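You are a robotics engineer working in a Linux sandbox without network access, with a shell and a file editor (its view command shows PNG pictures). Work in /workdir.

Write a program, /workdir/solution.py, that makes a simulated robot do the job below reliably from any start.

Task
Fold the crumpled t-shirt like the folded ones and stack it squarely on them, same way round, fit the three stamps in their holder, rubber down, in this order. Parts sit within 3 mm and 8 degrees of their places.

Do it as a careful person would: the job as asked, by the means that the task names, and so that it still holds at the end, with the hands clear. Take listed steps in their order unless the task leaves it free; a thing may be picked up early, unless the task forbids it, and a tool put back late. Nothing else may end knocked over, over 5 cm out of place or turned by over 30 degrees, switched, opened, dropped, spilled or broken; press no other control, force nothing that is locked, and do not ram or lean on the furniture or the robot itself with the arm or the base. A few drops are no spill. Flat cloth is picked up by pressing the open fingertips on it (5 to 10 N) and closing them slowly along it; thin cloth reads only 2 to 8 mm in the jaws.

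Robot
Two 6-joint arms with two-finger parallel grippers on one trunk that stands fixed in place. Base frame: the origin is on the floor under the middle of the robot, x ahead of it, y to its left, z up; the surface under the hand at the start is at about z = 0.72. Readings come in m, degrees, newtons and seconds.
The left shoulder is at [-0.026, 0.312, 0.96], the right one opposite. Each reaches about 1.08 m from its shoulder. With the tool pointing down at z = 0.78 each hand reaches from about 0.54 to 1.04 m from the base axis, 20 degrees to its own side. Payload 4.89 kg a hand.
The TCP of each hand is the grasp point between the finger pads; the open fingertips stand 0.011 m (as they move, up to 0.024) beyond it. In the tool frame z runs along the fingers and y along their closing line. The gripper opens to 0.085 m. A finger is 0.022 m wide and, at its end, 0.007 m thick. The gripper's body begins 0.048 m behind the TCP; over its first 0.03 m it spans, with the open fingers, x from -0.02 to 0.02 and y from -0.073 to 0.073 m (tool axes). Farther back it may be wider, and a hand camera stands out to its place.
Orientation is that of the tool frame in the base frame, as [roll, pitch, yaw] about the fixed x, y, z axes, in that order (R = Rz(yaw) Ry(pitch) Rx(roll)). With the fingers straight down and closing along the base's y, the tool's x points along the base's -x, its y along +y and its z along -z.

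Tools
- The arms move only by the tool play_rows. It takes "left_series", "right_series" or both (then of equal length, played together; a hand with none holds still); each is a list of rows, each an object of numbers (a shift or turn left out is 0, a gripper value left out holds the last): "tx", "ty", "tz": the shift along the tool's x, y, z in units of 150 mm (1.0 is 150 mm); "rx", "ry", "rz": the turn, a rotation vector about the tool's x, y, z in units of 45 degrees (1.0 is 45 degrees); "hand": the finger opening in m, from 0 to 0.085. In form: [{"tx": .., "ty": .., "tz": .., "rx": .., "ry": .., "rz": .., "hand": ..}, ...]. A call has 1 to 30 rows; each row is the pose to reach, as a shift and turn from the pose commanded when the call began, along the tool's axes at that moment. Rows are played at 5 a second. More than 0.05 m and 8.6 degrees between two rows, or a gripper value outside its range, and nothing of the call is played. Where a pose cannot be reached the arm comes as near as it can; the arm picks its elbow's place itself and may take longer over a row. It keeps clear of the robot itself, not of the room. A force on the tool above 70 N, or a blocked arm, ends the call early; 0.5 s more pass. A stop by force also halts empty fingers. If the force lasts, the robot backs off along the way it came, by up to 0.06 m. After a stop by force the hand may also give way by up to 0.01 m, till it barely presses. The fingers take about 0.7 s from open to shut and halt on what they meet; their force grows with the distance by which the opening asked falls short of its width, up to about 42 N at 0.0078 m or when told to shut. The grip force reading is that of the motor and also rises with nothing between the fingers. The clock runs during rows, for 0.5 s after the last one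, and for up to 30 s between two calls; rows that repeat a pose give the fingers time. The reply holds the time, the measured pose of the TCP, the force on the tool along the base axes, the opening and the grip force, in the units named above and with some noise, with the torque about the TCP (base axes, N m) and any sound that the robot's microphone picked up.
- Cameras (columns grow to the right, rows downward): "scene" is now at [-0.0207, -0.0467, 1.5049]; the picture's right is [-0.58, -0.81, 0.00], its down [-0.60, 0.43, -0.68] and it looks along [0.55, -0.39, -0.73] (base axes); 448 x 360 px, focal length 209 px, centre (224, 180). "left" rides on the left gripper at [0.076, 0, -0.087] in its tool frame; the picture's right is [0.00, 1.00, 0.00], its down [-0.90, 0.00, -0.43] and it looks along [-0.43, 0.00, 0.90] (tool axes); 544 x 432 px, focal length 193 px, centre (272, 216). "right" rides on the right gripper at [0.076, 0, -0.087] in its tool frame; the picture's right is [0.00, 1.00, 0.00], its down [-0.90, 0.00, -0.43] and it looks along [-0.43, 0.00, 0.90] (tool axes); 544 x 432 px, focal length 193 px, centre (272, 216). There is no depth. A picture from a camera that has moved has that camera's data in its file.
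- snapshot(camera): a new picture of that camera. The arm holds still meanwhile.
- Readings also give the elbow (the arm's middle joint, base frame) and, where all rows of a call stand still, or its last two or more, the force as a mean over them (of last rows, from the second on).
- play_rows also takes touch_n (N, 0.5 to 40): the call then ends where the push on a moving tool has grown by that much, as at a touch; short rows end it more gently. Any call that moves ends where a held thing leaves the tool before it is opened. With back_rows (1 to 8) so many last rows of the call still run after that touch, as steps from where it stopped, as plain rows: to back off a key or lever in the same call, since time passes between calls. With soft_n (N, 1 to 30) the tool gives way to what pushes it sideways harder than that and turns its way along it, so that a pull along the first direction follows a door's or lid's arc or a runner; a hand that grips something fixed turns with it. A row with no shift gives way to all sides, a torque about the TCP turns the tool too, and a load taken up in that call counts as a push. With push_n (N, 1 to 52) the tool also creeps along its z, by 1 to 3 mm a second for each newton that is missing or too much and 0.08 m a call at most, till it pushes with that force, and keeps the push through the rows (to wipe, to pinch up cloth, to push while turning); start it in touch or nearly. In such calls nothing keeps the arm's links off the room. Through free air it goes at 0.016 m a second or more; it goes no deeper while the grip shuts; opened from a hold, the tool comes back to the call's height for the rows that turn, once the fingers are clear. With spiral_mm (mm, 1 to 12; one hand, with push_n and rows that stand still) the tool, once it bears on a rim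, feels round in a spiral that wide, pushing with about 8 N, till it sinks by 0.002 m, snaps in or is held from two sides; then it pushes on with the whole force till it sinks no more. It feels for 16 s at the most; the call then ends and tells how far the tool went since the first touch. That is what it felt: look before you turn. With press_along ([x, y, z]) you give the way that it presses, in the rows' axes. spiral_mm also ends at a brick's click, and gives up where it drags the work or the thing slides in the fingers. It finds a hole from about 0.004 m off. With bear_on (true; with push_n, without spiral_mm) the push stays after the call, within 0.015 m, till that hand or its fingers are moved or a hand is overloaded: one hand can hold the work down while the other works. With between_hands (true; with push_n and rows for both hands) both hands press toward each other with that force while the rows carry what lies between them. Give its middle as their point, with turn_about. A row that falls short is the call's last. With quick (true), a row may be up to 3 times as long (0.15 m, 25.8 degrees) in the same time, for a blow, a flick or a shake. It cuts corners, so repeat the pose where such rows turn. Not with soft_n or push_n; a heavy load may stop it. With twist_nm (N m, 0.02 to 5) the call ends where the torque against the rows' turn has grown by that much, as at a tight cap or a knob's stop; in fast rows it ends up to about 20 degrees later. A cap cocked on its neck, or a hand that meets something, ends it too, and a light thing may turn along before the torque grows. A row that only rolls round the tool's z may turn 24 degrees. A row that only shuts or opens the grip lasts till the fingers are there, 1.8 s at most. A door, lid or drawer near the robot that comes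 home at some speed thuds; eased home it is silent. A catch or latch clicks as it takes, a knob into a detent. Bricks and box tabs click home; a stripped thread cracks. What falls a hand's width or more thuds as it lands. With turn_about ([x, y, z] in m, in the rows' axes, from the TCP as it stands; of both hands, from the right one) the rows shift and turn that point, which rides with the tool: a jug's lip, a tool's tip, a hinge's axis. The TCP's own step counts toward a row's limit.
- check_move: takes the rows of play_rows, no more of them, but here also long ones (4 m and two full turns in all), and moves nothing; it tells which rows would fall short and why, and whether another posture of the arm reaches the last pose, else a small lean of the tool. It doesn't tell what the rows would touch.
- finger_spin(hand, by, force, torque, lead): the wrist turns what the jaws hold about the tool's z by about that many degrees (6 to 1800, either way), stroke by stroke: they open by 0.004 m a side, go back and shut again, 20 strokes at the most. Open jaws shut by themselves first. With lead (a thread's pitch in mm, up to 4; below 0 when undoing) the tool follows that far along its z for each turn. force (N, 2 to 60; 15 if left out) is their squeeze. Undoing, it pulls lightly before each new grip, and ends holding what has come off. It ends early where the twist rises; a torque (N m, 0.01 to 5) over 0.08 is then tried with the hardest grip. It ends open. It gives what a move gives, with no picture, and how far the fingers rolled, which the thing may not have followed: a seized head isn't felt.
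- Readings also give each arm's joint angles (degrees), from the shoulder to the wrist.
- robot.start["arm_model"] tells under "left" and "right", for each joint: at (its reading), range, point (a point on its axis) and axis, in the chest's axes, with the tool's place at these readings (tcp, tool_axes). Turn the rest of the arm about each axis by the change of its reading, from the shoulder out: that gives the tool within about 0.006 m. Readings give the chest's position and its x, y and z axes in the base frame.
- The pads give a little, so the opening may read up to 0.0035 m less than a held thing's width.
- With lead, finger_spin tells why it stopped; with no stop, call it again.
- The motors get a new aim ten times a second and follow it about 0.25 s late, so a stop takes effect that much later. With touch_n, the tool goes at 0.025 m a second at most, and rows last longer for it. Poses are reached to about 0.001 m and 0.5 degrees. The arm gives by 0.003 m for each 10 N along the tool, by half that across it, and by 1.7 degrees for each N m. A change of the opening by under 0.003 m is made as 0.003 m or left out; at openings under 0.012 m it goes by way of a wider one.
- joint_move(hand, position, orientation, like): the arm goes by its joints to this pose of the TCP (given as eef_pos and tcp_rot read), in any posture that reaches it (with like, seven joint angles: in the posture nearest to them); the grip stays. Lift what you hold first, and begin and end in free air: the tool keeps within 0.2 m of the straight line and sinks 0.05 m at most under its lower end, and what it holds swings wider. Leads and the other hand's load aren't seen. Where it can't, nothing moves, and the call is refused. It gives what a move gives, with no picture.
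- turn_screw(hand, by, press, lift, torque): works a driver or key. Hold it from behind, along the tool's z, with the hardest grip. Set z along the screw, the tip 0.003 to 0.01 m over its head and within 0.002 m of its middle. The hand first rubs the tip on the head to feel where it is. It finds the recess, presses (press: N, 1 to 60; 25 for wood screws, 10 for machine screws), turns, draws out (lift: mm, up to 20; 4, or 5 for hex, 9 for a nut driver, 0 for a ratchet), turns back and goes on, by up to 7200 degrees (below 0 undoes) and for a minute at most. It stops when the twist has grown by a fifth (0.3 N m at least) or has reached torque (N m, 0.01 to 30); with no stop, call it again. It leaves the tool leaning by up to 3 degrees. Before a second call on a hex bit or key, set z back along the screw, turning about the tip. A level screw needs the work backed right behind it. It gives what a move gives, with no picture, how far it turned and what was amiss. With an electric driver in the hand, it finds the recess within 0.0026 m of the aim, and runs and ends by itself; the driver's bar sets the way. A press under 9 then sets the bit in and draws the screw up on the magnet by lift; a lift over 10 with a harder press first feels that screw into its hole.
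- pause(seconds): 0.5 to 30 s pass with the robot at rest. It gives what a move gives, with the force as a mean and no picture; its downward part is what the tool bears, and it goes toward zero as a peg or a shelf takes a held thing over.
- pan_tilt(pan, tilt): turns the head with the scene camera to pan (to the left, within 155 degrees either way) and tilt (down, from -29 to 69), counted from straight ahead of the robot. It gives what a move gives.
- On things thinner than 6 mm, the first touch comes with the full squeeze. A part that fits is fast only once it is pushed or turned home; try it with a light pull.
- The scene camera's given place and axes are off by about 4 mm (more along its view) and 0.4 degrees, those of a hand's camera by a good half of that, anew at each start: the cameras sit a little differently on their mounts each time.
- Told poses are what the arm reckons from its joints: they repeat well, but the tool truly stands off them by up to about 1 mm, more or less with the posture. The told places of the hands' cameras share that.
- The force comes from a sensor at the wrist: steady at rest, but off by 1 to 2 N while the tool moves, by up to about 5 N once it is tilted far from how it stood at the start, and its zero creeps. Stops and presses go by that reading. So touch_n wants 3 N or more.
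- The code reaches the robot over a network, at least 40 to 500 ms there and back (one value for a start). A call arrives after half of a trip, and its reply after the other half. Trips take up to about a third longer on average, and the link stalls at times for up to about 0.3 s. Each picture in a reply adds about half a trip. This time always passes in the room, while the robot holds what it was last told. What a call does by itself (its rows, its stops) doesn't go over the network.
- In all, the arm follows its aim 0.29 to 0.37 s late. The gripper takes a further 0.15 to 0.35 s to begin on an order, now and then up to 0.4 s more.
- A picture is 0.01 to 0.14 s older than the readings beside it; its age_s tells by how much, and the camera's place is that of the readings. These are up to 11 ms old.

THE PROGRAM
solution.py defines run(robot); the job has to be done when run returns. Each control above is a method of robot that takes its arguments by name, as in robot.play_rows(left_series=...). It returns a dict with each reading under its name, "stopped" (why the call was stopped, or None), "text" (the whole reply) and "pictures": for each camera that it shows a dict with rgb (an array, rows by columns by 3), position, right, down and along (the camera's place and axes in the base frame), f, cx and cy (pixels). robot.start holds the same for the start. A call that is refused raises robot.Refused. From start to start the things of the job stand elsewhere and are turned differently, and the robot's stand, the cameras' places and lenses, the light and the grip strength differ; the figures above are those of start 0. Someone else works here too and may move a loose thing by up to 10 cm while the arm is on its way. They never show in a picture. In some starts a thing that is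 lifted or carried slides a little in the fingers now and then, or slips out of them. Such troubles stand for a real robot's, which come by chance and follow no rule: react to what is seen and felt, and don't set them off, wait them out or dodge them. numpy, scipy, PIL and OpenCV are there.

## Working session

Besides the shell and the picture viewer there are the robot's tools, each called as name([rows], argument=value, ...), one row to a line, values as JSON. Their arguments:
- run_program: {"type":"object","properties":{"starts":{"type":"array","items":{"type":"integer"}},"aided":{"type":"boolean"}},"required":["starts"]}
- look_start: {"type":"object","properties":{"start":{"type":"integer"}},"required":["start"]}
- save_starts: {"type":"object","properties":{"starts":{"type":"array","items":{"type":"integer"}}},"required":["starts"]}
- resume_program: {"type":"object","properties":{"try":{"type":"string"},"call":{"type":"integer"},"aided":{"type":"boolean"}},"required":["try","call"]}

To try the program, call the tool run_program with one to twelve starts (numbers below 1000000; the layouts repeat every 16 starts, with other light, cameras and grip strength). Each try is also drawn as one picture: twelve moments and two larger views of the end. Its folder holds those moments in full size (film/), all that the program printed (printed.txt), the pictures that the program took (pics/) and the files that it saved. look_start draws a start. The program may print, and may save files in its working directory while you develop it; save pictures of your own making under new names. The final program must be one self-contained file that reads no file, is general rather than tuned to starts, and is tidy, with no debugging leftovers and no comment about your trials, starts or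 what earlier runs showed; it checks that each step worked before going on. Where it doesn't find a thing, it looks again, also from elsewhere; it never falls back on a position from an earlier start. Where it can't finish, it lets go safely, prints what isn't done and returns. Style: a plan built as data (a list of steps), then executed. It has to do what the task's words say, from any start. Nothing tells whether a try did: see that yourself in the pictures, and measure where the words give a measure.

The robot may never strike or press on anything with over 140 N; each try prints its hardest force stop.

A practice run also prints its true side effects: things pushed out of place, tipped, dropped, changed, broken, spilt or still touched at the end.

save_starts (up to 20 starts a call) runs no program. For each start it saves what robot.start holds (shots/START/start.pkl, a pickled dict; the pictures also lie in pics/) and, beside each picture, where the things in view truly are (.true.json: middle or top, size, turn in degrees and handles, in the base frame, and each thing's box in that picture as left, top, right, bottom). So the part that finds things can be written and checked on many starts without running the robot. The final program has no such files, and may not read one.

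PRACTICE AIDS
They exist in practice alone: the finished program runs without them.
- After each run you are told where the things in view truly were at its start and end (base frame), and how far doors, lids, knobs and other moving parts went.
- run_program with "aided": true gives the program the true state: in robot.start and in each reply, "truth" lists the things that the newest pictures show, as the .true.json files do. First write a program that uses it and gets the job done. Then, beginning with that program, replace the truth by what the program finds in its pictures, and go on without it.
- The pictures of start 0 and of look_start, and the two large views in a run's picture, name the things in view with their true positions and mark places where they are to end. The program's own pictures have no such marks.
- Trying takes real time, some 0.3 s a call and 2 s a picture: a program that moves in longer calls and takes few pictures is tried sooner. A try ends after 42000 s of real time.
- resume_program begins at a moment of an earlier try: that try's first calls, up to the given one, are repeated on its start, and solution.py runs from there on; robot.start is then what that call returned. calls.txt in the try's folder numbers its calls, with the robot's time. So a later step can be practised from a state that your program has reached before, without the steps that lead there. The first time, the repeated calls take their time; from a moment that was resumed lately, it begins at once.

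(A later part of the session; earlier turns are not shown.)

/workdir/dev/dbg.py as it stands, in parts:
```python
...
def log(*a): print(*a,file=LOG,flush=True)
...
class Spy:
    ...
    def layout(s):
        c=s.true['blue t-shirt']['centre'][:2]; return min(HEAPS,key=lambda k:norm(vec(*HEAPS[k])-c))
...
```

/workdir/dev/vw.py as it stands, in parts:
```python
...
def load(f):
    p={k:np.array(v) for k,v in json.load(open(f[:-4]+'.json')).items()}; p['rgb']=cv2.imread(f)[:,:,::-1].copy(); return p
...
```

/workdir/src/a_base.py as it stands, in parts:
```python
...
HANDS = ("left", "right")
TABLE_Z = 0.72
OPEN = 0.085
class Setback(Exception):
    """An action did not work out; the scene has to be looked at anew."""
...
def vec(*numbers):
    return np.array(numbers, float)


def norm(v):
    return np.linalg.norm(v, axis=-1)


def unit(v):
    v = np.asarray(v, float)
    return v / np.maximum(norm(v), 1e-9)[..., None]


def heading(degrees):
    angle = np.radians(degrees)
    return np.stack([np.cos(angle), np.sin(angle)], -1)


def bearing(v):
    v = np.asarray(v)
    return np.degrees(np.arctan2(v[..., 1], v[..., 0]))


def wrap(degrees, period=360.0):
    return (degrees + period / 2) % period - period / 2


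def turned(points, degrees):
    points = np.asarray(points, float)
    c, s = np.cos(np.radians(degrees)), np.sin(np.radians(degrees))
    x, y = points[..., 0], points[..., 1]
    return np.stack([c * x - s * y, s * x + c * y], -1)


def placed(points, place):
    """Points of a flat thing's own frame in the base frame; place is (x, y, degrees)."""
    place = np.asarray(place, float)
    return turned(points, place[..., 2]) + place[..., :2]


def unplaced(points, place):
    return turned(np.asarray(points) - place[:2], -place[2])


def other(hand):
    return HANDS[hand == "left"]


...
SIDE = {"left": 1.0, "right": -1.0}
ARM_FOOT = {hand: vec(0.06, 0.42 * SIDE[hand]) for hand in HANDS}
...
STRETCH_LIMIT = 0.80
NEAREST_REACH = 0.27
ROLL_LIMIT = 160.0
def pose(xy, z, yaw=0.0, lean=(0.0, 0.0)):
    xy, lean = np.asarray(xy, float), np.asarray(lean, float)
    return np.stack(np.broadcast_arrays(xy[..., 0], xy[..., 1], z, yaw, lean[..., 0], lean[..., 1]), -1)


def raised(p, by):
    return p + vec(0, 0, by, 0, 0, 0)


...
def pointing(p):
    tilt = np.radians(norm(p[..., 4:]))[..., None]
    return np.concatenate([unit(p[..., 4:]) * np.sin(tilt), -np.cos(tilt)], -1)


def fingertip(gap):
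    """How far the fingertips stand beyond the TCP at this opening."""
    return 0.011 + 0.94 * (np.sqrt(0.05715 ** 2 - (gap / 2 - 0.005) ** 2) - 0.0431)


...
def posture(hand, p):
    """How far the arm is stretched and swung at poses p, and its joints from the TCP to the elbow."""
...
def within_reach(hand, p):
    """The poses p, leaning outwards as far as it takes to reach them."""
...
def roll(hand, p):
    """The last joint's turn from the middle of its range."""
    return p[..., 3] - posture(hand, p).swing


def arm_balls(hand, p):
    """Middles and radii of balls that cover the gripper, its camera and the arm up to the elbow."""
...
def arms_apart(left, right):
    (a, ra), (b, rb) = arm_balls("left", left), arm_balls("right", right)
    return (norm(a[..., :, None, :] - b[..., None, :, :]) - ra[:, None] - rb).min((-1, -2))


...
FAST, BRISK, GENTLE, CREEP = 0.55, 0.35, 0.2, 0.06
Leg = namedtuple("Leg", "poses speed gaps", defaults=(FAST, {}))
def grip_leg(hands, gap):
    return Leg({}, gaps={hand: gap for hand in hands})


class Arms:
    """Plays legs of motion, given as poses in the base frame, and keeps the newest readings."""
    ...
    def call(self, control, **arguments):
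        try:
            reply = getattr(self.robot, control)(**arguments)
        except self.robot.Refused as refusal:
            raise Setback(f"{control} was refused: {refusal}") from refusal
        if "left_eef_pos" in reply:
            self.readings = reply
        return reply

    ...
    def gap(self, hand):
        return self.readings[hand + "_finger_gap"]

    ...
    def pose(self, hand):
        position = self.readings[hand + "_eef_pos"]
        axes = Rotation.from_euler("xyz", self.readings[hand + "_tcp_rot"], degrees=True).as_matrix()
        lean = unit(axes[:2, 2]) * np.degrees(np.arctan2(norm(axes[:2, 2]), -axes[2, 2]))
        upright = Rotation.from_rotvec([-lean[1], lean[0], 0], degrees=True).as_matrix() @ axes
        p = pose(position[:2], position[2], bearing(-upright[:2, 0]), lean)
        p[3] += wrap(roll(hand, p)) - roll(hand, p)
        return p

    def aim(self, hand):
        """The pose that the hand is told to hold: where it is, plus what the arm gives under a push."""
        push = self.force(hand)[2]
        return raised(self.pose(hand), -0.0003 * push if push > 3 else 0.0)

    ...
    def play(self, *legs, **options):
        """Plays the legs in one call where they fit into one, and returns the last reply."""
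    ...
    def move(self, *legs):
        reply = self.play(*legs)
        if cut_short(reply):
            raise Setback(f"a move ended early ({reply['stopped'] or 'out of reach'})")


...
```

```bash
cd /workdir
sed -i 's/^NEAREST_REACH = 0.27/STRETCH_LEAST = 0.165/' src/a_base.py
cat > src/b_see.py <<'E'

# ---------------------------------------------------------------- seeing

class Grid:
    """A square-celled map of the table's plane: rows run along x, columns along y."""

    def __init__(self, low, high, cell):
        self.low, self.cell = np.asarray(low, float), cell
        axes = [np.arange(a, b, cell) for a, b in zip(low, high)]
        self.points = np.stack(np.meshgrid(*axes, indexing="ij"), -1)

    def read(self, values, points, outside=0.0):
        index = np.moveaxis((np.asarray(points) - self.low) / self.cell, -1, 0)
        found = ndimage.map_coordinates(np.asarray(values, np.float32), index.reshape(2, -1), order=1, cval=outside)
        return found.reshape(index.shape[1:])

    def depth(self, mask):
        """Distance to the mask's border: positive inside, negative outside."""
        inside, outside = (cv2.distanceTransform(m.astype(np.uint8), cv2.DIST_L2, 5) for m in (mask, ~mask))
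        return (np.minimum(inside, 1e4) - np.minimum(outside, 1e4) + np.where(mask, -0.5, 0.5)) * self.cell

    def grown(self, mask, by):
        return self.depth(mask) > -by

    def outline(self, mask, spacing=0.004):
        contours, _ = cv2.findContours(mask.astype(np.uint8), cv2.RETR_EXTERNAL, cv2.CHAIN_APPROX_NONE)
        ring = max(contours, key=cv2.contourArea)[:, 0, ::-1] * self.cell + self.low
        points, normals = resampled(ndimage.gaussian_filter1d(ring, 1.0, axis=0, mode="wrap"), spacing)
        return points + normals * self.cell / 2, normals


def resampled(ring, spacing):
    """Evenly spaced points round a closed line, anticlockwise, and their outward normals."""
    following = np.roll(ring, -1, axis=0)
    if np.sum(ring[:, 0] * following[:, 1] - ring[:, 1] * following[:, 0]) < 0:
        ring = ring[::-1]
    ring = np.vstack([ring, ring[:1]])
    run = np.append(0, np.cumsum(norm(np.diff(ring, axis=0))))
    at = np.linspace(0, run[-1], max(8, int(run[-1] / spacing)), endpoint=False)
    points = np.stack([np.interp(at, run, ring[:, k]) for k in (0, 1)], -1)
    return points, turned(unit(np.roll(points, -1, axis=0) - np.roll(points, 1, axis=0)), -90)


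def project(picture, xy, z):
    offset = np.concatenate([xy, np.broadcast_to(z, xy.shape[:-1])[..., None]], -1) - picture["position"]
    depth = np.maximum(offset @ picture["along"], 1e-4)
    return (picture["cx"] - 0.5 + picture["f"] * (offset @ picture["right"]) / depth,
            picture["cy"] - 0.5 + picture["f"] * (offset @ picture["down"]) / depth)


def from_above(picture, grid, z, gap=None):
    """The picture laid on the level z, and where it shows that level. A hand's gap masks its fingers."""
    u, v = project(picture, grid.points, z)
    rows, columns = picture["rgb"].shape[:2]
    seen = (u > 1) & (v > 1) & (u < columns - 2) & (v < rows - 2)
    if gap is not None:
        aside, below = abs(u - picture["cx"]) / picture["f"], (v - picture["cy"]) / picture["f"]
        finger = 4.0 * gap - 0.05
        seen &= ~((below > 0.05) & (aside > finger) & (aside < finger + 0.37))
        seen &= ~((below > 0.31) & (aside > finger)) & (below < 0.62)
    rgb = cv2.remap(np.asarray(picture["rgb"], np.float32), u.astype(np.float32), v.astype(np.float32), cv2.INTER_CUBIC)
    return np.clip(rgb, 1, 255), seen


def largest(mask):
    labels, count = ndimage.label(mask)
    return labels == 1 + np.argmax(np.bincount(labels.ravel())[1:]) if count else mask


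def blueness(rgb):
    return (rgb[..., 2] - rgb[..., 0]) / (rgb[..., 2] + rgb[..., 0] + 10)

E
cat > src/c_shirt.py <<'E'

# ---------------------------------------------------------------- the shirt's shape
# The shirt's own frame: the origin is the top of the collar, and x points from the hem to the collar.

HALF_PATTERN = np.array([(-0.012, 0.0), (-0.009, 0.025), (0.0, 0.048), (-0.012, 0.056), (-0.046, 0.133),
                         (-0.105, 0.238), (-0.196, 0.197), (-0.18, 0.155), (-0.425, 0.148)])
PATTERN, PATTERN_NORMALS = resampled(np.vstack([HALF_PATTERN, HALF_PATTERN[:0:-1] * (1, -1)]), 0.008)
SHIRT_LENGTH = 0.425


def rigid_fit(own, found, weights):
    a, b = (np.average(points, axis=0, weights=weights) for points in (own, found))
    moments = ((own - a) * weights[:, None]).T @ (found - b)
    angle = np.degrees(np.arctan2(moments[0, 1] - moments[1, 0], np.trace(moments)))
    return vec(*(b - turned(a, angle)), angle)


def nearness(a, b):
    return np.exp(-norm(a[:, None] - b[None]) ** 2 / (2 * 0.08 ** 2))


class Fit:
    """The pattern laid on the cloth's outline, and bent a little to follow it."""

    def __init__(self, cloth, place, usable=True):
        tree = cKDTree(np.hstack([cloth.outline, 0.025 * cloth.normals]))
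        self.place, self.pull = np.array(place, float), np.zeros_like(PATTERN)
        kernel = nearness(PATTERN, PATTERN)
        for reach, bend in [(0.035, False)] * 3 + [(0.022, False)] * 5 + [(0.025, True)] * 6 + [(0.017, True)] * 4:
            points = self.at(PATTERN)
            normals = turned(unit(np.roll(points, -1, axis=0) - np.roll(points, 1, axis=0)), -90)
            distance, index = tree.query(np.hstack([points, 0.025 * normals]))
            weights = np.maximum(1 - (distance / reach) ** 2, 0) * usable + 1e-6
            if bend:
                misses = cloth.outline[index] - placed(PATTERN, self.place)
                self.pull = np.linalg.solve(kernel + np.diag(0.7 / weights), misses)
            else:
                self.place = rigid_fit(PATTERN, cloth.outline[index], weights)
        self.matched = distance < 0.012

    def at(self, own):
        own = np.asarray(own, float)
        return placed(own, self.place) + (nearness(own.reshape(-1, 2), PATTERN) @ self.pull).reshape(own.shape)


class Cloth:
    """The shirt as it shows from above."""

    def __init__(self, picture, gap, middle, ignore=None, z=TABLE_Z + 0.004):
        self.grid = Grid(middle - 0.44, middle + 0.44, 0.002)
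        self.rgb, self.seen = from_above(picture, self.grid, z, gap)
        blue = self.seen & (blueness(self.rgb) > 0.08) & (self.rgb[..., 2] > 0.95 * self.rgb[..., 1])
        if ignore is not None:
            blue &= ~ignore(self.grid.points)
        self.mask = ndimage.binary_fill_holes(largest(ndimage.binary_opening(blue, iterations=1)))
        if self.mask.sum() * self.grid.cell ** 2 < 0.008:
            raise Setback("the shirt is not in view")
        self.points = self.grid.points[self.mask]
        self.middle = self.points.mean(0)
        self.outline, self.normals = self.grid.outline(self.mask)

    def edge(self, near, inwards, within=0.03):
        """Where the cloth begins on the line through near."""
        line = near + np.arange(-within, within, 0.001)[:, None] * inwards
        on = self.grid.read(self.mask, line) > 0.5
        return line[np.argmax(on)] if on.any() and not on[0] else near

E
cat > src/d_plan.py <<'E'

# ---------------------------------------------------------------- finding room for the arms
# A track is a row of poses of the closed fingertips. Tracks come as an array
# (choice, hand, pose, 6), and a way is one choice with its hands and TCP poses.

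TALL_Z = 1.0
PARKED = {hand: pose((0.36, 0.66 * SIDE[hand]), 1.15, 30 * SIDE[hand]) for hand in HANDS}
AMPLE = 0.06


def tracks_at(tracks, places):
    """Tracks given in a thing's own frame, for each of its places."""
    places = np.reshape(places, (-1, 1, 1, 3))
    return pose(placed(tracks[..., :2], places), tracks[..., 2], tracks[..., 3] + places[..., 2],
                turned(tracks[..., 4:], places[..., 2]))


def soft_least(margins, axis=0):
    return -0.012 * np.log(np.sum(np.exp(-np.clip(margins, -1, 1) / 0.012), axis) + np.exp(-AMPLE / 0.012))


class Room:
    """Where the tables are clear and where tall things stand."""

    def __init__(self, grid, clear, tall):
        self.grid, self.clear, self.tall = grid, clear, tall
        self.clear_depth, self.tall_distance = grid.depth(clear), -grid.depth(tall)

    def clearance(self, points):
        return self.grid.read(self.clear_depth, points, -1.0)

    def arm_margin(self, hand, p):
        """How far (m) the arm is from its limits and from tall things."""
        stretch = posture(hand, p).stretch
        middles, radii = arm_balls(hand, p)
        beside = np.maximum(self.grid.read(self.tall_distance, middles[..., :2], 1.0), 0)
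        free = np.hypot(beside, np.maximum(middles[..., 2] - TALL_Z, 0)) - radii
        return np.min([STRETCH_LIMIT + 0.01 - stretch, stretch - STRETCH_LEAST, free.min(-1),
                       0.002 * (ROLL_LIMIT - abs(roll(hand, p)))], 0)

    def ways(self, tracks, hands=HANDS, flips=(0, 180)):
        """For each choice of tracks its margin, and a function that gives a choice's way."""
        options = []
        for order in itertools.permutations(hands, tracks.shape[1]):
            variants = [[self.variant(hand, tracks, role, flip) for flip in flips] for role, hand in enumerate(order)]
            for chosen in itertools.product(*variants):
                way = {hand: poses for hand, (poses, _) in zip(order, chosen)}
                margins = [margin for _, margin in chosen]
                if len(way) == 2:
                    apart = np.zeros(len(tracks))
                    hopeful = np.minimum(*margins) > -0.02
                    apart[hopeful] = arms_apart(way["left"][hopeful], way["right"][hopeful]).min(-1) + 0.012
                    margins.append(apart)
                options.append((soft_least(np.array(margins)), way))
        margins = np.array([margin for margin, _ in options])
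        return margins.max(0), lambda i: {hand: poses[i] for hand, poses in options[margins[:, i].argmax()][1].items()}

    def variant(self, hand, tracks, role, flip):
        tips = tracks[:, role]
        poses = tips.copy()
        aloft = poses[..., 2] > TABLE_Z + 0.012
        poses[..., :3] = tips[..., :3] - fingertip(0) * pointing(poses)
        poses[aloft] = within_reach(hand, poses[aloft])
        poses[..., :3] = tips[..., :3] - fingertip(0) * pointing(poses)
        poses[..., 3] += flip
        if tracks.shape[1] == 2:
            across = wrap(bearing(SIDE[hand] * (tips - tracks[:, 1 - role])) - 90)
            poses[..., 3] = np.unwrap(poses[..., 3] - across, period=360) + across
            poses[..., 3] -= 360 * np.round(roll(hand, poses).mean(-1, keepdims=True) / 360)
        else:
            poses[..., 3] -= 360 * np.round(roll(hand, poses) / 360)
        awkward = 0.0004 * norm(poses[..., 4:] - tips[..., 4:]).max(-1) + 0.00003 * abs(roll(hand, poses)).max(-1)
        return poses, np.minimum(self.arm_margin(hand, poses).min(-1), AMPLE - awkward)

    def places(self, footprint, count=700):
        """Places at which a flat shape lies on clear table, and its margin at each."""
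        spots = self.grid.points[::2, ::2][self.clear_depth[::2, ::2] > 0.08]
        spots = spots[np.max([norm(spots - foot) for foot in ARM_FOOT.values()], 0) < 1.0]
        angles = np.arange(-180, 180, 10.0)
        middle = (footprint.min(0) + footprint.max(0)) / 2
        origins = spots[:, None] - turned(middle, angles)
        places = np.dstack([origins, np.broadcast_to(angles, origins.shape[:2])]).reshape(-1, 3)
        margins = self.clearance(placed(footprint, places[:, None])).min(-1)
        scatter = np.random.default_rng(0).uniform(0, 0.03, len(places))
        best = np.argsort(-np.minimum(margins, 0.03) - scatter)[:count]
        return places[best], margins[best]

E
cat > dev/e5.py <<'E'
def tipz(h): return TABLE_Z+h
def touch(edge,inw,depth): return pose(edge+inw*depth,tipz(.002),bearing(inw)-90)
def fold_track(edge,inw,depth,a,b,lean=30,rest=.018):
    n=turned(unit(b-a),90); p=edge+inw*depth
    if (a-p)@n<0: n=-n
    r=(a-p)@n; y0=bearing(inw)-90; dy=2*wrap(bearing(n)-bearing(inw))
    out=[touch(edge,inw,depth)]
    for t in (.25,.5,.75,1):
        out.append(pose(p+n*(r-.002)*(1-np.cos(np.pi*t)),tipz(.004+(rest-.004)*t+.8*r*np.sin(np.pi*t)),y0+dy*t,-n*lean*t))
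    return np.array(out)
def lay_track(p,yaw,d,L,lean=30,rest=.014,extra=.04):
    return np.array([pose(p-d*(L+extra),tipz(L+.04),yaw),pose(p-d*(L+extra-.02),tipz(L-.01),yaw),pose(p-d*.07,tipz(.05),yaw,-d*lean*.7),pose(p,tipz(rest),yaw,-d*lean)])
class X:
    def __init__(s,robot):
        s.spy=Spy(robot); s.a=Arms(s.spy); s.L=s.spy.layout()
        s.g,s.depth,s.tilt,s.style,s.far,s.half={1:(.04,.03,3,0,'sleeve',('hem',2)),2:(.04,.03,3,1,'sleeve',('collar',2)),9:(.035,.043,0,2,'sleeve',('hem',1)),
            12:(.05,.025,0,0,'hem',('collar',1)),13:(.04,.02,6,1,'hem',('collar',2)),10:(.05,.03,12,0,'hem',('hem',2))}[s.L]
        lx,ly={1:(.641,-.33),2:(.691,-.28),9:(.641,-.23),10:(.591,-.28),12:(.691,-.28),13:(.641,-.23)}[s.L]
        g=Grid((0,-1.3),(1.4,1.3),.01); x,y=g.points[...,0],g.points[...,1]
        tall=(abs(x-lx)<.1)&(abs(y-ly)<.215); clear=(x>lx-.451)&(x<lx+.17)&(y>ly-.24)&(y<ly+.72)&~tall
        for k,t in s.spy.true.items():
            if 'stamp' in k: clear&=norm(g.points-t['centre'][:2])>.04
        s.room=Room(g,clear,tall); t=s.spy.true['folded blue t-shirt']; s.pile=vec(*t['centre'][:2],t['yaw']+90); s.edge=lx-.451; s.ly=ly
    def own(s):
        t=s.spy.true['blue t-shirt']; return np.array(t['own_corners']+[t['neck']])[:,:2]
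    def goto(s,P,gaps={},then=()):
        a=s.a; hi=lambda p: within_reach_h(p)
        up={h:within_reach(h,raised(a.pose(h),max(0,1.0-a.pose(h)[2]))) for h in P}
        ov={h:within_reach(h,raised(P[h],max(0,1.0-P[h][2]))) for h in P}
        a.move(Leg(up),Leg(ov,gaps=gaps),Leg(P),*then)
    def look(s,tag,hand='right',c=None,park=True,onpile=False):
        a=s.a
        if c is None: c=vec(*s.spy.true['blue t-shirt']['centre'][:2])
        out=unit(c-ARM_FOOT[hand])
        for lean in range(0,50,5):
            p=pose(c,TABLE_Z,0,out*lean); p[:3]-=(.3 if onpile else .48)*pointing(p)
            if posture(hand,p).stretch<.77: break
        P={hand:p}
        if park: P[other(hand)]=PARKED[other(hand)]
        s.goto(P,{hand:OPEN}); s.spy.tag=tag
        ig=lambda q:(abs(unplaced(q,s.pile))<(.15,.13)).all(-1)
        return Cloth(a.snapshot(hand),OPEN,c,None if onpile else ig)
    def pinch(s,T,inw,g=None,park=True,tilt=None):
        a=s.a; g=g or s.g; tilt=s.tilt if tilt is None else tilt; todo=dict(T)
        for k in range(3):
            P={}
            for h,p in todo.items():
                q=pose(p[:2]-inw[h]*(g/2-.008*k),tipz(.004+g/2*np.sin(np.radians(tilt))),p[3],inw[h]*tilt); q[:3]-=fingertip(g)*pointing(q); P[h]=q
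            H={h:raised(p,.05) for h,p in P.items()}; G={h:g for h in P}
            if k==0:
                if park and len(P)==1: o=other(list(P)[0]); H[o]=PARKED[o]
                s.goto(H,G); a.move(Leg(P,.12))
            else: a.move(Leg({},gaps=G),Leg({h:raised(p,.02) for h,p in P.items()},GENTLE),Leg(P,.08))
            P={h:a.aim(h) for h in P}; legs=[Leg({},gaps=G)]*3
            if s.style==0: legs+=[grip_leg(P,0.0)]
            else:
                for t in (.33,.67,1):
                    sh=(g/2 if s.style==1 else .003)
                    legs.append(Leg({h:P[h]+vec(*(inw[h]*sh*t),0,0,0,0) for h in P},sh/.55,{h:g*(1-t) for h in P}))
                legs+=[grip_leg(P,0.0)]
            a.play(*legs,push_n=6)
            s.spy.tag='pinch'
            for h in P: a.snapshot(h)
            todo={h:p for h,p in todo.items() if a.gap(h)<.0006}; tilt=min(tilt,3)
            if not todo: return
        raise Setback('pinch')
    def follow(s,way,i,j,v): return [Leg({h:w[k] for h,w in way.items()},v) for k in range(i,j)]
    def release(s,hs,snap=True):
        a=s.a; s.spy.tag='laid'
        if snap: a.snapshot(list(hs)[0])
        P={h:a.pose(h) for h in hs}
        for h,p in P.items(): p[:3]-=.04*pointing(p)
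        a.move(grip_leg(hs,.03),Leg(P,.12),Leg({h:raised(p,.05) for h,p in P.items()},BRISK))
    def fold(s,tr,inws,g=None,tilt=None):
        m,way=s.room.ways(np.array(tr)[None]); way=way(0); log('fold margin',m,list(way))
        inw={h:inws[int(np.argmin([norm(t[0,:2]-w[0,:2]) for t in tr]))] for h,w in way.items()}
        s.pinch({h:w[0] for h,w in way.items()},inw,g,tilt=tilt)
        s.a.move(*s.follow(way,1,5,GENTLE)); s.release(way)
    def side_tracks(s,sg,at,turn,edge=lambda p,d:p):
        a,b=at(vec(-.03,sg*.088)),at(vec(-.425,sg*.076)); inws=[turned(vec(.41,-sg*.91),turn),turned(vec(0,-sg),turn)]
        return [fold_track(edge(at(p),d),d,s.depth,a,b) for p,d in zip((vec(-.128,sg*.228),vec(-.403,sg*.148)),inws)],inws
    def half_tracks(s,place,edge=lambda p,d:p):
        end,n=s.half; d=turned(vec(1 if end=='hem' else -1,0),place[2]); tr=[]
        for y in ((0,) if n==1 else (.055,-.055) if end=='hem' else (.068,-.068)):
            p=vec(-.425 if end=='hem' else -.015,y)
            t=fold_track(edge(placed(p,place),d),d,max(s.depth,.03),placed(vec(-.22,0),place),placed(vec(-.22,1),place),rest=.026)
            t[:,4:]+=turned(vec(0,-np.sign(y)*6),place[2]); tr.append(t)
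        return tr,[d]*n
    def flat_places(s):
        foot=np.vstack([PATTERN[::5],[(.03,0),(-.46,.14),(-.46,-.14)]]); places,m=s.room.places(foot); ms=[m+.01]
        for tr in (s.side_tracks(1,lambda p:p,0)[0],s.side_tracks(-1,lambda p:p,0)[0],s.half_tracks(vec(0,0,0))[0]):
            ms.append(s.room.ways(tracks_at(np.array(tr),places))[0]-.01)
        m=soft_least(np.array(ms)); i=np.argsort(-m)[:200]; log('flat',places[i[0]],np.array(ms)[:,i[0]]); return places[i],m[i]
    def main(s):
        a=s.a; places,pm=s.flat_places(); a.call('pan_tilt',pan=5,tilt=52)
        k=s.own()[3]; c=s.look('heap','left'); d=unit(c.middle-k); x0=s.edge+.17; y0=s.ly+.34
        T=touch(k,d,s.depth+.005); T[3]=wrap(T[3],180)
        s.pinch({'left':T},{'left':d})
        a.move(Leg({'left':raised(a.pose('left'),.08)},GENTLE),Leg({'left':within_reach('left',pose((x0,y0-.22),1.28,T[3]))}),Leg({'left':pose((x0+.02,y0+.24),.80,T[3])},BRISK))
        c=s.look('wedge',park=False); o=s.own(); P=a.pose('left')[:2]
        k=o[2] if s.far=='sleeve' else o[1]; d=unit(P-k)
        if s.far=='sleeve': k=k+turned(d,90)*np.sign((o[1]-o[2])@turned(d,90))*.008
        T=touch(c.edge(k,d),d,s.depth); T[3]=wrap(T[3],180)
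        s.pinch({'right':T},{'right':d},park=False)
        L=.34 if s.far=='sleeve' else .29; w=norm(a.pose('left')[:3]-a.pose('right')[:3])-.03; ym=y0+.1
        at=lambda x,z,w,l=0:{h:pose((x,ym+SIDE[h]*w/2),z,0,(l,0)) for h in HANDS}
        a.move(Leg(at(x0+.08,1.13,w),BRISK)); a.play(Leg(at(x0+.08,1.13,.6),.05),touch_n=3)
        s.spy.tag='taut'; a.snapshot('scene'); w=norm(a.pose('left')[:3]-a.pose('right')[:3])-.015
        xe=max(s.edge+.1,.34)
        a.move(Leg(at(xe+L-.02,.76+L,w),BRISK),Leg(at(xe+.05,.79,w),BRISK),Leg(at(xe,.755,w),GENTLE)); s.release(HANDS,False)
        for attempt in range(4):
            c=s.look('open%d'%attempt); o=s.own(); op=s.spy.true['blue t-shirt']['lies_open']
            cr=lambda p,q:p[0]*q[1]-p[1]*q[0]
            hem=norm(o[0]-o[1])>.265
            if hem:
                mid=(o[0]+o[1])/2; up=turned(unit(o[0]-o[1]),-90); faceup=up@(c.middle-mid)>0; up=up if faceup else -up
                place=vec(*(mid+up*.425),bearing(up))
                if op>.88 and not faceup and norm(o[4]-mid)>.39 and norm(o[2]-o[3])>.42 and attempt: break
            if attempt==3: return
            if hem and (attempt!=1 or s.far!='sleeve' or norm(o[4]-mid)<.39):
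                fit=Fit(c,place,PATTERN[:,0]<-.25); hold=np.array([(-.425,.125),(-.425,-.125)]); inws=np.array([(1.,0),(1,0)]); d=vec(-1,0); L=.41
            else:
                up=turned(unit(o[3]-o[2]),-90); faceup=up@(o[4]-o[2])>0; up=up if faceup else -up
                fit=Fit(c,vec(*(o[4]+up*.012),bearing(up)),PATTERN[:,0]>-.11); hold=np.array([(-.041,.122),(-.041,-.122)]); inws=np.array([(-.92,-.39),(-.92,.39)]); d=vec(1,0); L=.37
            log('hold',hold[0],faceup,fit.place)
            iw=turned(inws,fit.place[2]); T=np.array([touch(c.edge(fit.at(p),i,.015),i,s.depth) for p,i in zip(hold,iw)])
            U=T.copy(); U[:,2]=tipz(L+.06); U[:,:2]+=iw.mean(0)*.08
            mir=vec(1,-1 if faceup else 1)
            lay=np.array([lay_track((p+i*s.depth)*mir,bearing(i)-90+(180 if faceup else 0),d,L) for p,i in zip(hold,inws)])
            lay=tracks_at(lay,places); tr=np.concatenate([np.broadcast_to(np.stack([T,U],1),(len(places),2,2,6)),lay],2)
            m,way=s.room.ways(tr); i=np.argmax(soft_least(np.array([m,pm]))); way=way(i); log('lay',places[i],m[i],pm[i])
            inw={h:iw[int(np.argmin(norm(T[:,:2]-w[0,:2])))] for h,w in way.items()}
            s.pinch({h:w[0] for h,w in way.items()},inw)
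            legs=s.follow(way,1,2,BRISK); l,r=way['left'],way['right']
            for t in np.arange(1,7)/6:
                mix=lambda v:v[1]+(v[2]-v[1])*t
                ang=mix(wrap(bearing(l-r)-90))+90; wd=mix(norm((l-r)[:,:2])); cen=mix(l+r)[:2]/2; P={}
                for h in HANDS: p=mix(way[h]); p[:2]=cen+SIDE[h]*heading(ang)*wd/2; P[h]=within_reach(h,p)
                legs.append(Leg(P,BRISK))
            a.move(*legs); s.spy.tag='hang'; a.snapshot('scene')
            a.move(*s.follow(way,3,5,.3),*s.follow(way,5,6,GENTLE)); s.release(HANDS)
        for sg in (1,-1):
            fit=Fit(c,place,True if sg==1 else PATTERN[:,1]<.06); place=fit.place; log('place',place)
            s.fold(*s.side_tracks(sg,fit.at,place[2],c.edge)); c=s.look('side%d'%sg)
        q=unplaced(c.points,place); ys=[np.percentile(q[abs(q[:,0]-x)<.03,1],[1,99]).mean() for x in (-.1,-.35)]
        place=vec(*placed(vec(0,ys[0]+(ys[0]-ys[1])*.4),place),place[2]+np.degrees((ys[0]-ys[1])/.25)); log('strip',place)
        s.fold(*s.half_tracks(place,c.edge)); c=s.look('half')
        e=heading(place[2])*(1 if s.half[0]=='hem' else -1); k=c.edge(c.middle+e*.11,-e,.06); dp=.045
        T=touch(k,-e,dp); U=T.copy(); U[2]=tipz(.3); U[:2]-=e*.12; pd=heading(s.pile[2])
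        lay=lay_track(s.pile[:2]+pd*(.105-dp),T[3]+s.pile[2]-bearing(e)+(180 if s.half[0]=='hem' else 0),pd,.19,lean=20,rest=.016,extra=0); lay[:,2]+=.042
        lay[:2,4:]-=pd*15
        m,way=s.room.ways(np.vstack([T,U,lay])[None,None],('left',)); way=way(0); log('carry',m,way)
        s.pinch({'left':way['left'][0]},{'left':-e},.06,tilt=max(s.tilt,4))
        a.move(*s.follow(way,1,2,GENTLE)); s.spy.tag='carry'; a.snapshot('scene'); a.snapshot('left')
        a.move(*s.follow(way,2,3,.3)); a.move(*s.follow(way,3,6,.15)); s.release(['left'])
        s.look('pile','left',s.pile[:2]+pd*.03,onpile=True)
def run(robot):
    try: X(robot).main()
    except Exception: log(traceback.format_exc())
E
cat > dev/mock.py <<'E'
# kinematic mock: no cloth physics; shows a flat template shirt. usage: mock.py layout
import sys,pickle,json,os
L=int(sys.argv[1]); src=open('/workdir/solution.py').read(); os.makedirs('/workdir/tmp/mock',exist_ok=True); os.chdir('/workdir/tmp/mock')
exec(compile(src,'/workdir/solution.py','exec'))
class Mock:
    class Refused(Exception): pass
    def __init__(s):
        s.start=pickle.load(open(f'/workdir/shots/{L}/start.pkl','rb')); s.st=dict(s.start); s.st['text']=''
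        s.st['truth']=s.start['truth']=json.load(open(f'/workdir/shots/{L}/pics/000_scene.true.json'))['things']; s.place=vec(.35,.15,180); s.n=0
    def shirt(s,place):
        s.place=place; t=dict(s.st['truth'][0]); q=placed(np.array([(-.425,-.148),(-.425,.148),(-.105,.238),(-.105,-.238),(-.012,0),(-.2,0)]),place); q=np.c_[q,[.72]*6].round(3).tolist()
        t.update(own_corners=q[:4],neck=q[4],centre=q[5],lies_open=1); s.st['truth']=[t]+s.st['truth'][1:]
    def pan_tilt(s,**k): return dict(s.st)
    pause=pan_tilt
    def snapshot(s,camera):
        if camera=='scene': return s.start
        R=Rotation.from_euler('xyz',s.st[camera+'_tcp_rot'],degrees=True).as_matrix()
        p=dict(position=s.st[camera+'_eef_pos']+R@[.076,0,-.087],right=R@[0,1,0],down=R@[-.9025,0,-.4307],along=R@[-.4307,0,.9025],f=192.7,cx=272,cy=216)
        for l in open('log.txt'):
            if l.startswith('lay ['): s.shirt(vec(*map(float,l[5:l.index(']')].split())))
            if 'taut' in l: s.shirt(vec(.25,.15,180))
        im=np.full((432,544,3),(200,190,160),np.uint8); cv2.fillPoly(im,[np.stack(project(p,placed(PATTERN,s.place),.724),-1).clip(-2000,2000).round().astype('i4')],(100,155,175)); p['rgb']=im
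        return dict(pictures={camera:p},truth=s.st['truth'],text='')
    def play_rows(s,**k):
        a=Arms(s); a.readings=s.st; R0={h:Rotation.from_euler('xyz',s.st[h+'_tcp_rot'],degrees=True) for h in HANDS}; p0={h:vec(*s.st[h+'_eef_pos']) for h in HANDS}
        hs=[h for h in HANDS if h+'_series' in k]; n=len(k[hs[0]+'_series']); assert n<=30
        for i in range(n):
            for h in hs:
                v=np.array([[0]*6]+[list(r.values())[:6] for r in k[h+'_series']]); d=v[i+1]-v[i]; q=3 if k.get('quick') else 1
                assert norm(d[:3])*.15<=.05*q and norm(d[3:])*45<=8.6*q or (Rotation.from_rotvec(v[i,3:]*45,degrees=True).inv()*Rotation.from_rotvec(v[i+1,3:]*45,degrees=True)).magnitude()<.15*q and norm(d[:3])*.15<=.05*q,(d,q)
                s.st[h+'_eef_pos']=(p0[h]+R0[h].apply(v[i+1,:3]*.15)).round(4).tolist(); s.st[h+'_tcp_rot']=(R0[h]*Rotation.from_rotvec(v[i+1,3:]*45,degrees=True)).as_euler('xyz',degrees=True).tolist()
                if 'hand' in k[h+'_series'][i]: s.st[h+'_finger_gap']=max(.004,k[h+'_series'][i]['hand'])
                p=a.pose(h); st=posture(h,p).stretch
                if st>.815 or st<.16 or abs(roll(h,p))>168: log('WARN',h,i,p,st,roll(h,p))
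            ap=arms_apart(a.pose('left'),a.pose('right'))
            if ap<-.015: log('WARN apart',i,ap)
        return dict(s.st)
t=time.time(); run(Mock()); print('time',time.time()-t)
E
cat src/*.py dev/dbg.py dev/e5.py > solution.py; for s in 1 2 9 10 12 13; do python3 dev/mock.py $s; grep -vE "^[0-9]+ |^  +\[" tmp/mock/log.txt | cut -c1-130 | grep -vE "^(place|strip|hold)" | head -14; done
```

```text
time 1.8237035274505615
flat [ 0.619  0.284 50.   ] [0.032 0.034 0.024 0.013]
WARN right 11 [ 0.23  -0.395  0.864 -0.    -0.1   -0.   ] 0.14616987262743508 42.65359612870654
WARN right 12 [ 0.219 -0.395  0.856 -0.    -0.1   -0.   ] 0.13858371913124445 47.18284403683526
WARN right 0 [ 0.219 -0.395  0.856 -0.    -0.1   -0.   ] 0.13858371913124445 47.18284403683532
WARN right 1 [ 0.219 -0.395  0.867 -0.    -0.1   -0.   ] 0.14935729223657915 47.18284403683532
lay [ 0.687  0.226 30.   ] -0.024891969698233835 -0.006610168465984144
WARN apart 5 -0.06966300513041523
WARN apart 6 -0.08926025684161812
WARN apart 7 -0.08685748866319591
WARN apart 8 -0.09220367259381933
WARN right 9 [  0.656   0.274   0.797 -89.214  -3.     -0.041] 0.817311653056937 -129.60391765856082
WARN apart 9 -0.09168063187110283
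WARN right 0 [  0.656   0.274   0.788 -89.214  -3.     -0.041] 0.8164015759091146 -129.60391765856082
WARN apart 0 -0.09168063187110283
time 1.879915714263916
flat [ 0.639  0.324 50.   ] [0.012 0.036 0.036 0.003]
WARN left 6 [0.896 0.296 1.137 0.08  0.    0.   ] 0.845458159711707 -0.5783959744366314
WARN left 7 [0.958 0.271 1.138 0.093 0.    0.   ] 0.9038156349967719 1.080519724622178
WARN left 8 [0.978 0.255 1.119 0.1   0.    0.   ] 0.9149704583188882 2.0055473616776
WARN left 9 [0.934 0.255 1.069 0.1   0.    0.   ] 0.8540671278686166 2.1072477561925496
WARN right 16 [ 0.269 -0.432  0.852 -0.    -0.1   -0.   ] 0.14746469145192478 42.90629541728666
WARN right 0 [ 0.269 -0.432  0.852 -0.    -0.1   -0.   ] 0.14746469145192478 42.90629541728666
WARN right 1 [ 0.269 -0.432  0.863 -0.    -0.1   -0.   ] 0.15734505975580318 42.90629541728666
lay [   0.273    0.054 -150.   ] -0.02496790860194464 -0.018120363666822143
WARN apart 4 -0.05759384992196961
WARN apart 5 -0.07162908343232688
WARN apart 6 -0.08868110520380573
WARN apart 7 -0.08546039430869218
WARN apart 8 -0.09434515798173276
time 1.7244956493377686
flat [   0.257    0.068 -160.   ] [0.035 0.036 0.036 0.041]
lay [   0.253    0.014 -150.   ] -0.024763341128164962 0.015705105611190897
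WARN apart 5 -0.07841467658466891
WARN apart 6 -0.10733328219701022
WARN apart 7 -0.09838273426524814
WARN apart 8 -0.09006803604582103
WARN apart 9 -0.08922335949723653
WARN apart 0 -0.08922335949723653
WARN apart 1 -0.08922335949723653
WARN apart 2 -0.08922335949723653
WARN apart 3 -0.08922335949723653
WARN apart 0 -0.08922335949723653
WARN apart 1 -0.08922335949723653
WARN apart 2 -0.08922335949723653
time 1.752187728881836
flat [ 0.606  0.297 40.   ] [0.038 0.026 0.036 0.004]
lay [ 0.647  0.266 30.   ] -0.02833284680546427 -0.015224133619454535
WARN apart 5 -0.07616457464628441
WARN apart 6 -0.08960181662167688
WARN apart 7 -0.08193327349862041
WARN right 8 [  0.67    0.271   0.836 -89.287  -8.992   3.256] 0.8365977644600945 -127.32993011315278
WARN apart 8 -0.09682828794044364
WARN right 9 [  0.67    0.271   0.8   -89.287 -11.999  -0.149] 0.85267973543721 -127.54590448793083
WARN apart 9 -0.09090061028214726
WARN right 0 [  0.67    0.271   0.79  -89.287 -11.999  -0.149] 0.8516967220578063 -127.54590448793083
WARN apart 0 -0.09090061028214726
WARN right 1 [  0.67    0.271   0.773 -89.287 -11.999  -0.149] 0.8501841833171073 -127.54590448793083
WARN apart 1 -0.09090061028214726
WARN right 2 [  0.67    0.271   0.756 -89.287 -11.999  -0.149] 0.8490117011619863 -127.54590448793083
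time 1.5982933044433594
flat [   0.308    0.104 -170.   ] [0.053 0.035 0.035 0.041]
WARN right 11 [ 0.282 -0.4    0.821 -0.     0.    -0.   ] 0.12934221493164366 31.860436364753724
WARN right 12 [ 0.271 -0.4    0.813 -0.     0.    -0.   ] 0.11444686761636975 33.936620150767595
WARN right 0 [ 0.271 -0.4    0.813 -0.     0.    -0.   ] 0.11444686761636975 33.936620150767595
WARN right 1 [ 0.271 -0.4    0.824 -0.     0.    -0.   ] 0.12356733187699286 33.936620150767595
WARN right 2 [ 0.271 -0.4    0.844 -0.     0.    -0.   ] 0.1408170284702772 33.936620150767595
lay [   0.328    0.144 -170.   ] -0.023877333464972953 0.018255893118086928
WARN apart 4 -0.01596478691109697
WARN apart 5 -0.09124394380253238
WARN apart 6 -0.09726057586055098
WARN apart 7 -0.08869239882324384
WARN apart 8 -0.0858136803302382
WARN right 9 [ 0.677  0.275  0.795 89.907  0.    -0.   ] 0.8227482610942988 49.792960013826075
WARN apart 9 -0.09104334798999547
time 1.797426462173462
flat [   0.254   -0.017 -140.   ] [ 0.    -0.006  0.026 -0.015]
WARN right 12 [ 0.219 -0.298  0.869 -0.    -0.1   -0.   ] 0.15889000067395376 4.519759887096171
WARN right 0 [ 0.219 -0.298  0.869 -0.    -0.1   -0.   ] 0.15889000067395376 4.519759887096171
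lay [   0.254   -0.017 -140.   ] -0.028034260032420082 -0.021706697340972077
WARN apart 5 -0.07151221410152964
WARN apart 6 -0.08768396644744944
WARN apart 7 -0.08664694654077151
WARN right 8 [ 0.67   0.27   0.835 90.22  -3.601  2.688] 0.8218312125789556 51.241796743587734
WARN apart 8 -0.09330290684913484
WARN right 9 [ 0.67   0.27   0.798 90.22  -6.    -0.023] 0.833614613543375 51.085157899251215
WARN apart 9 -0.08958005254735753
WARN right 0 [ 0.67   0.27   0.789 90.22  -6.    -0.023] 0.8326753257854432 51.085157899251215
WARN apart 0 -0.08958005254735747
WARN right 1 [ 0.67   0.27   0.772 90.22  -6.    -0.023] 0.8312483003471194 51.085157899251215
```

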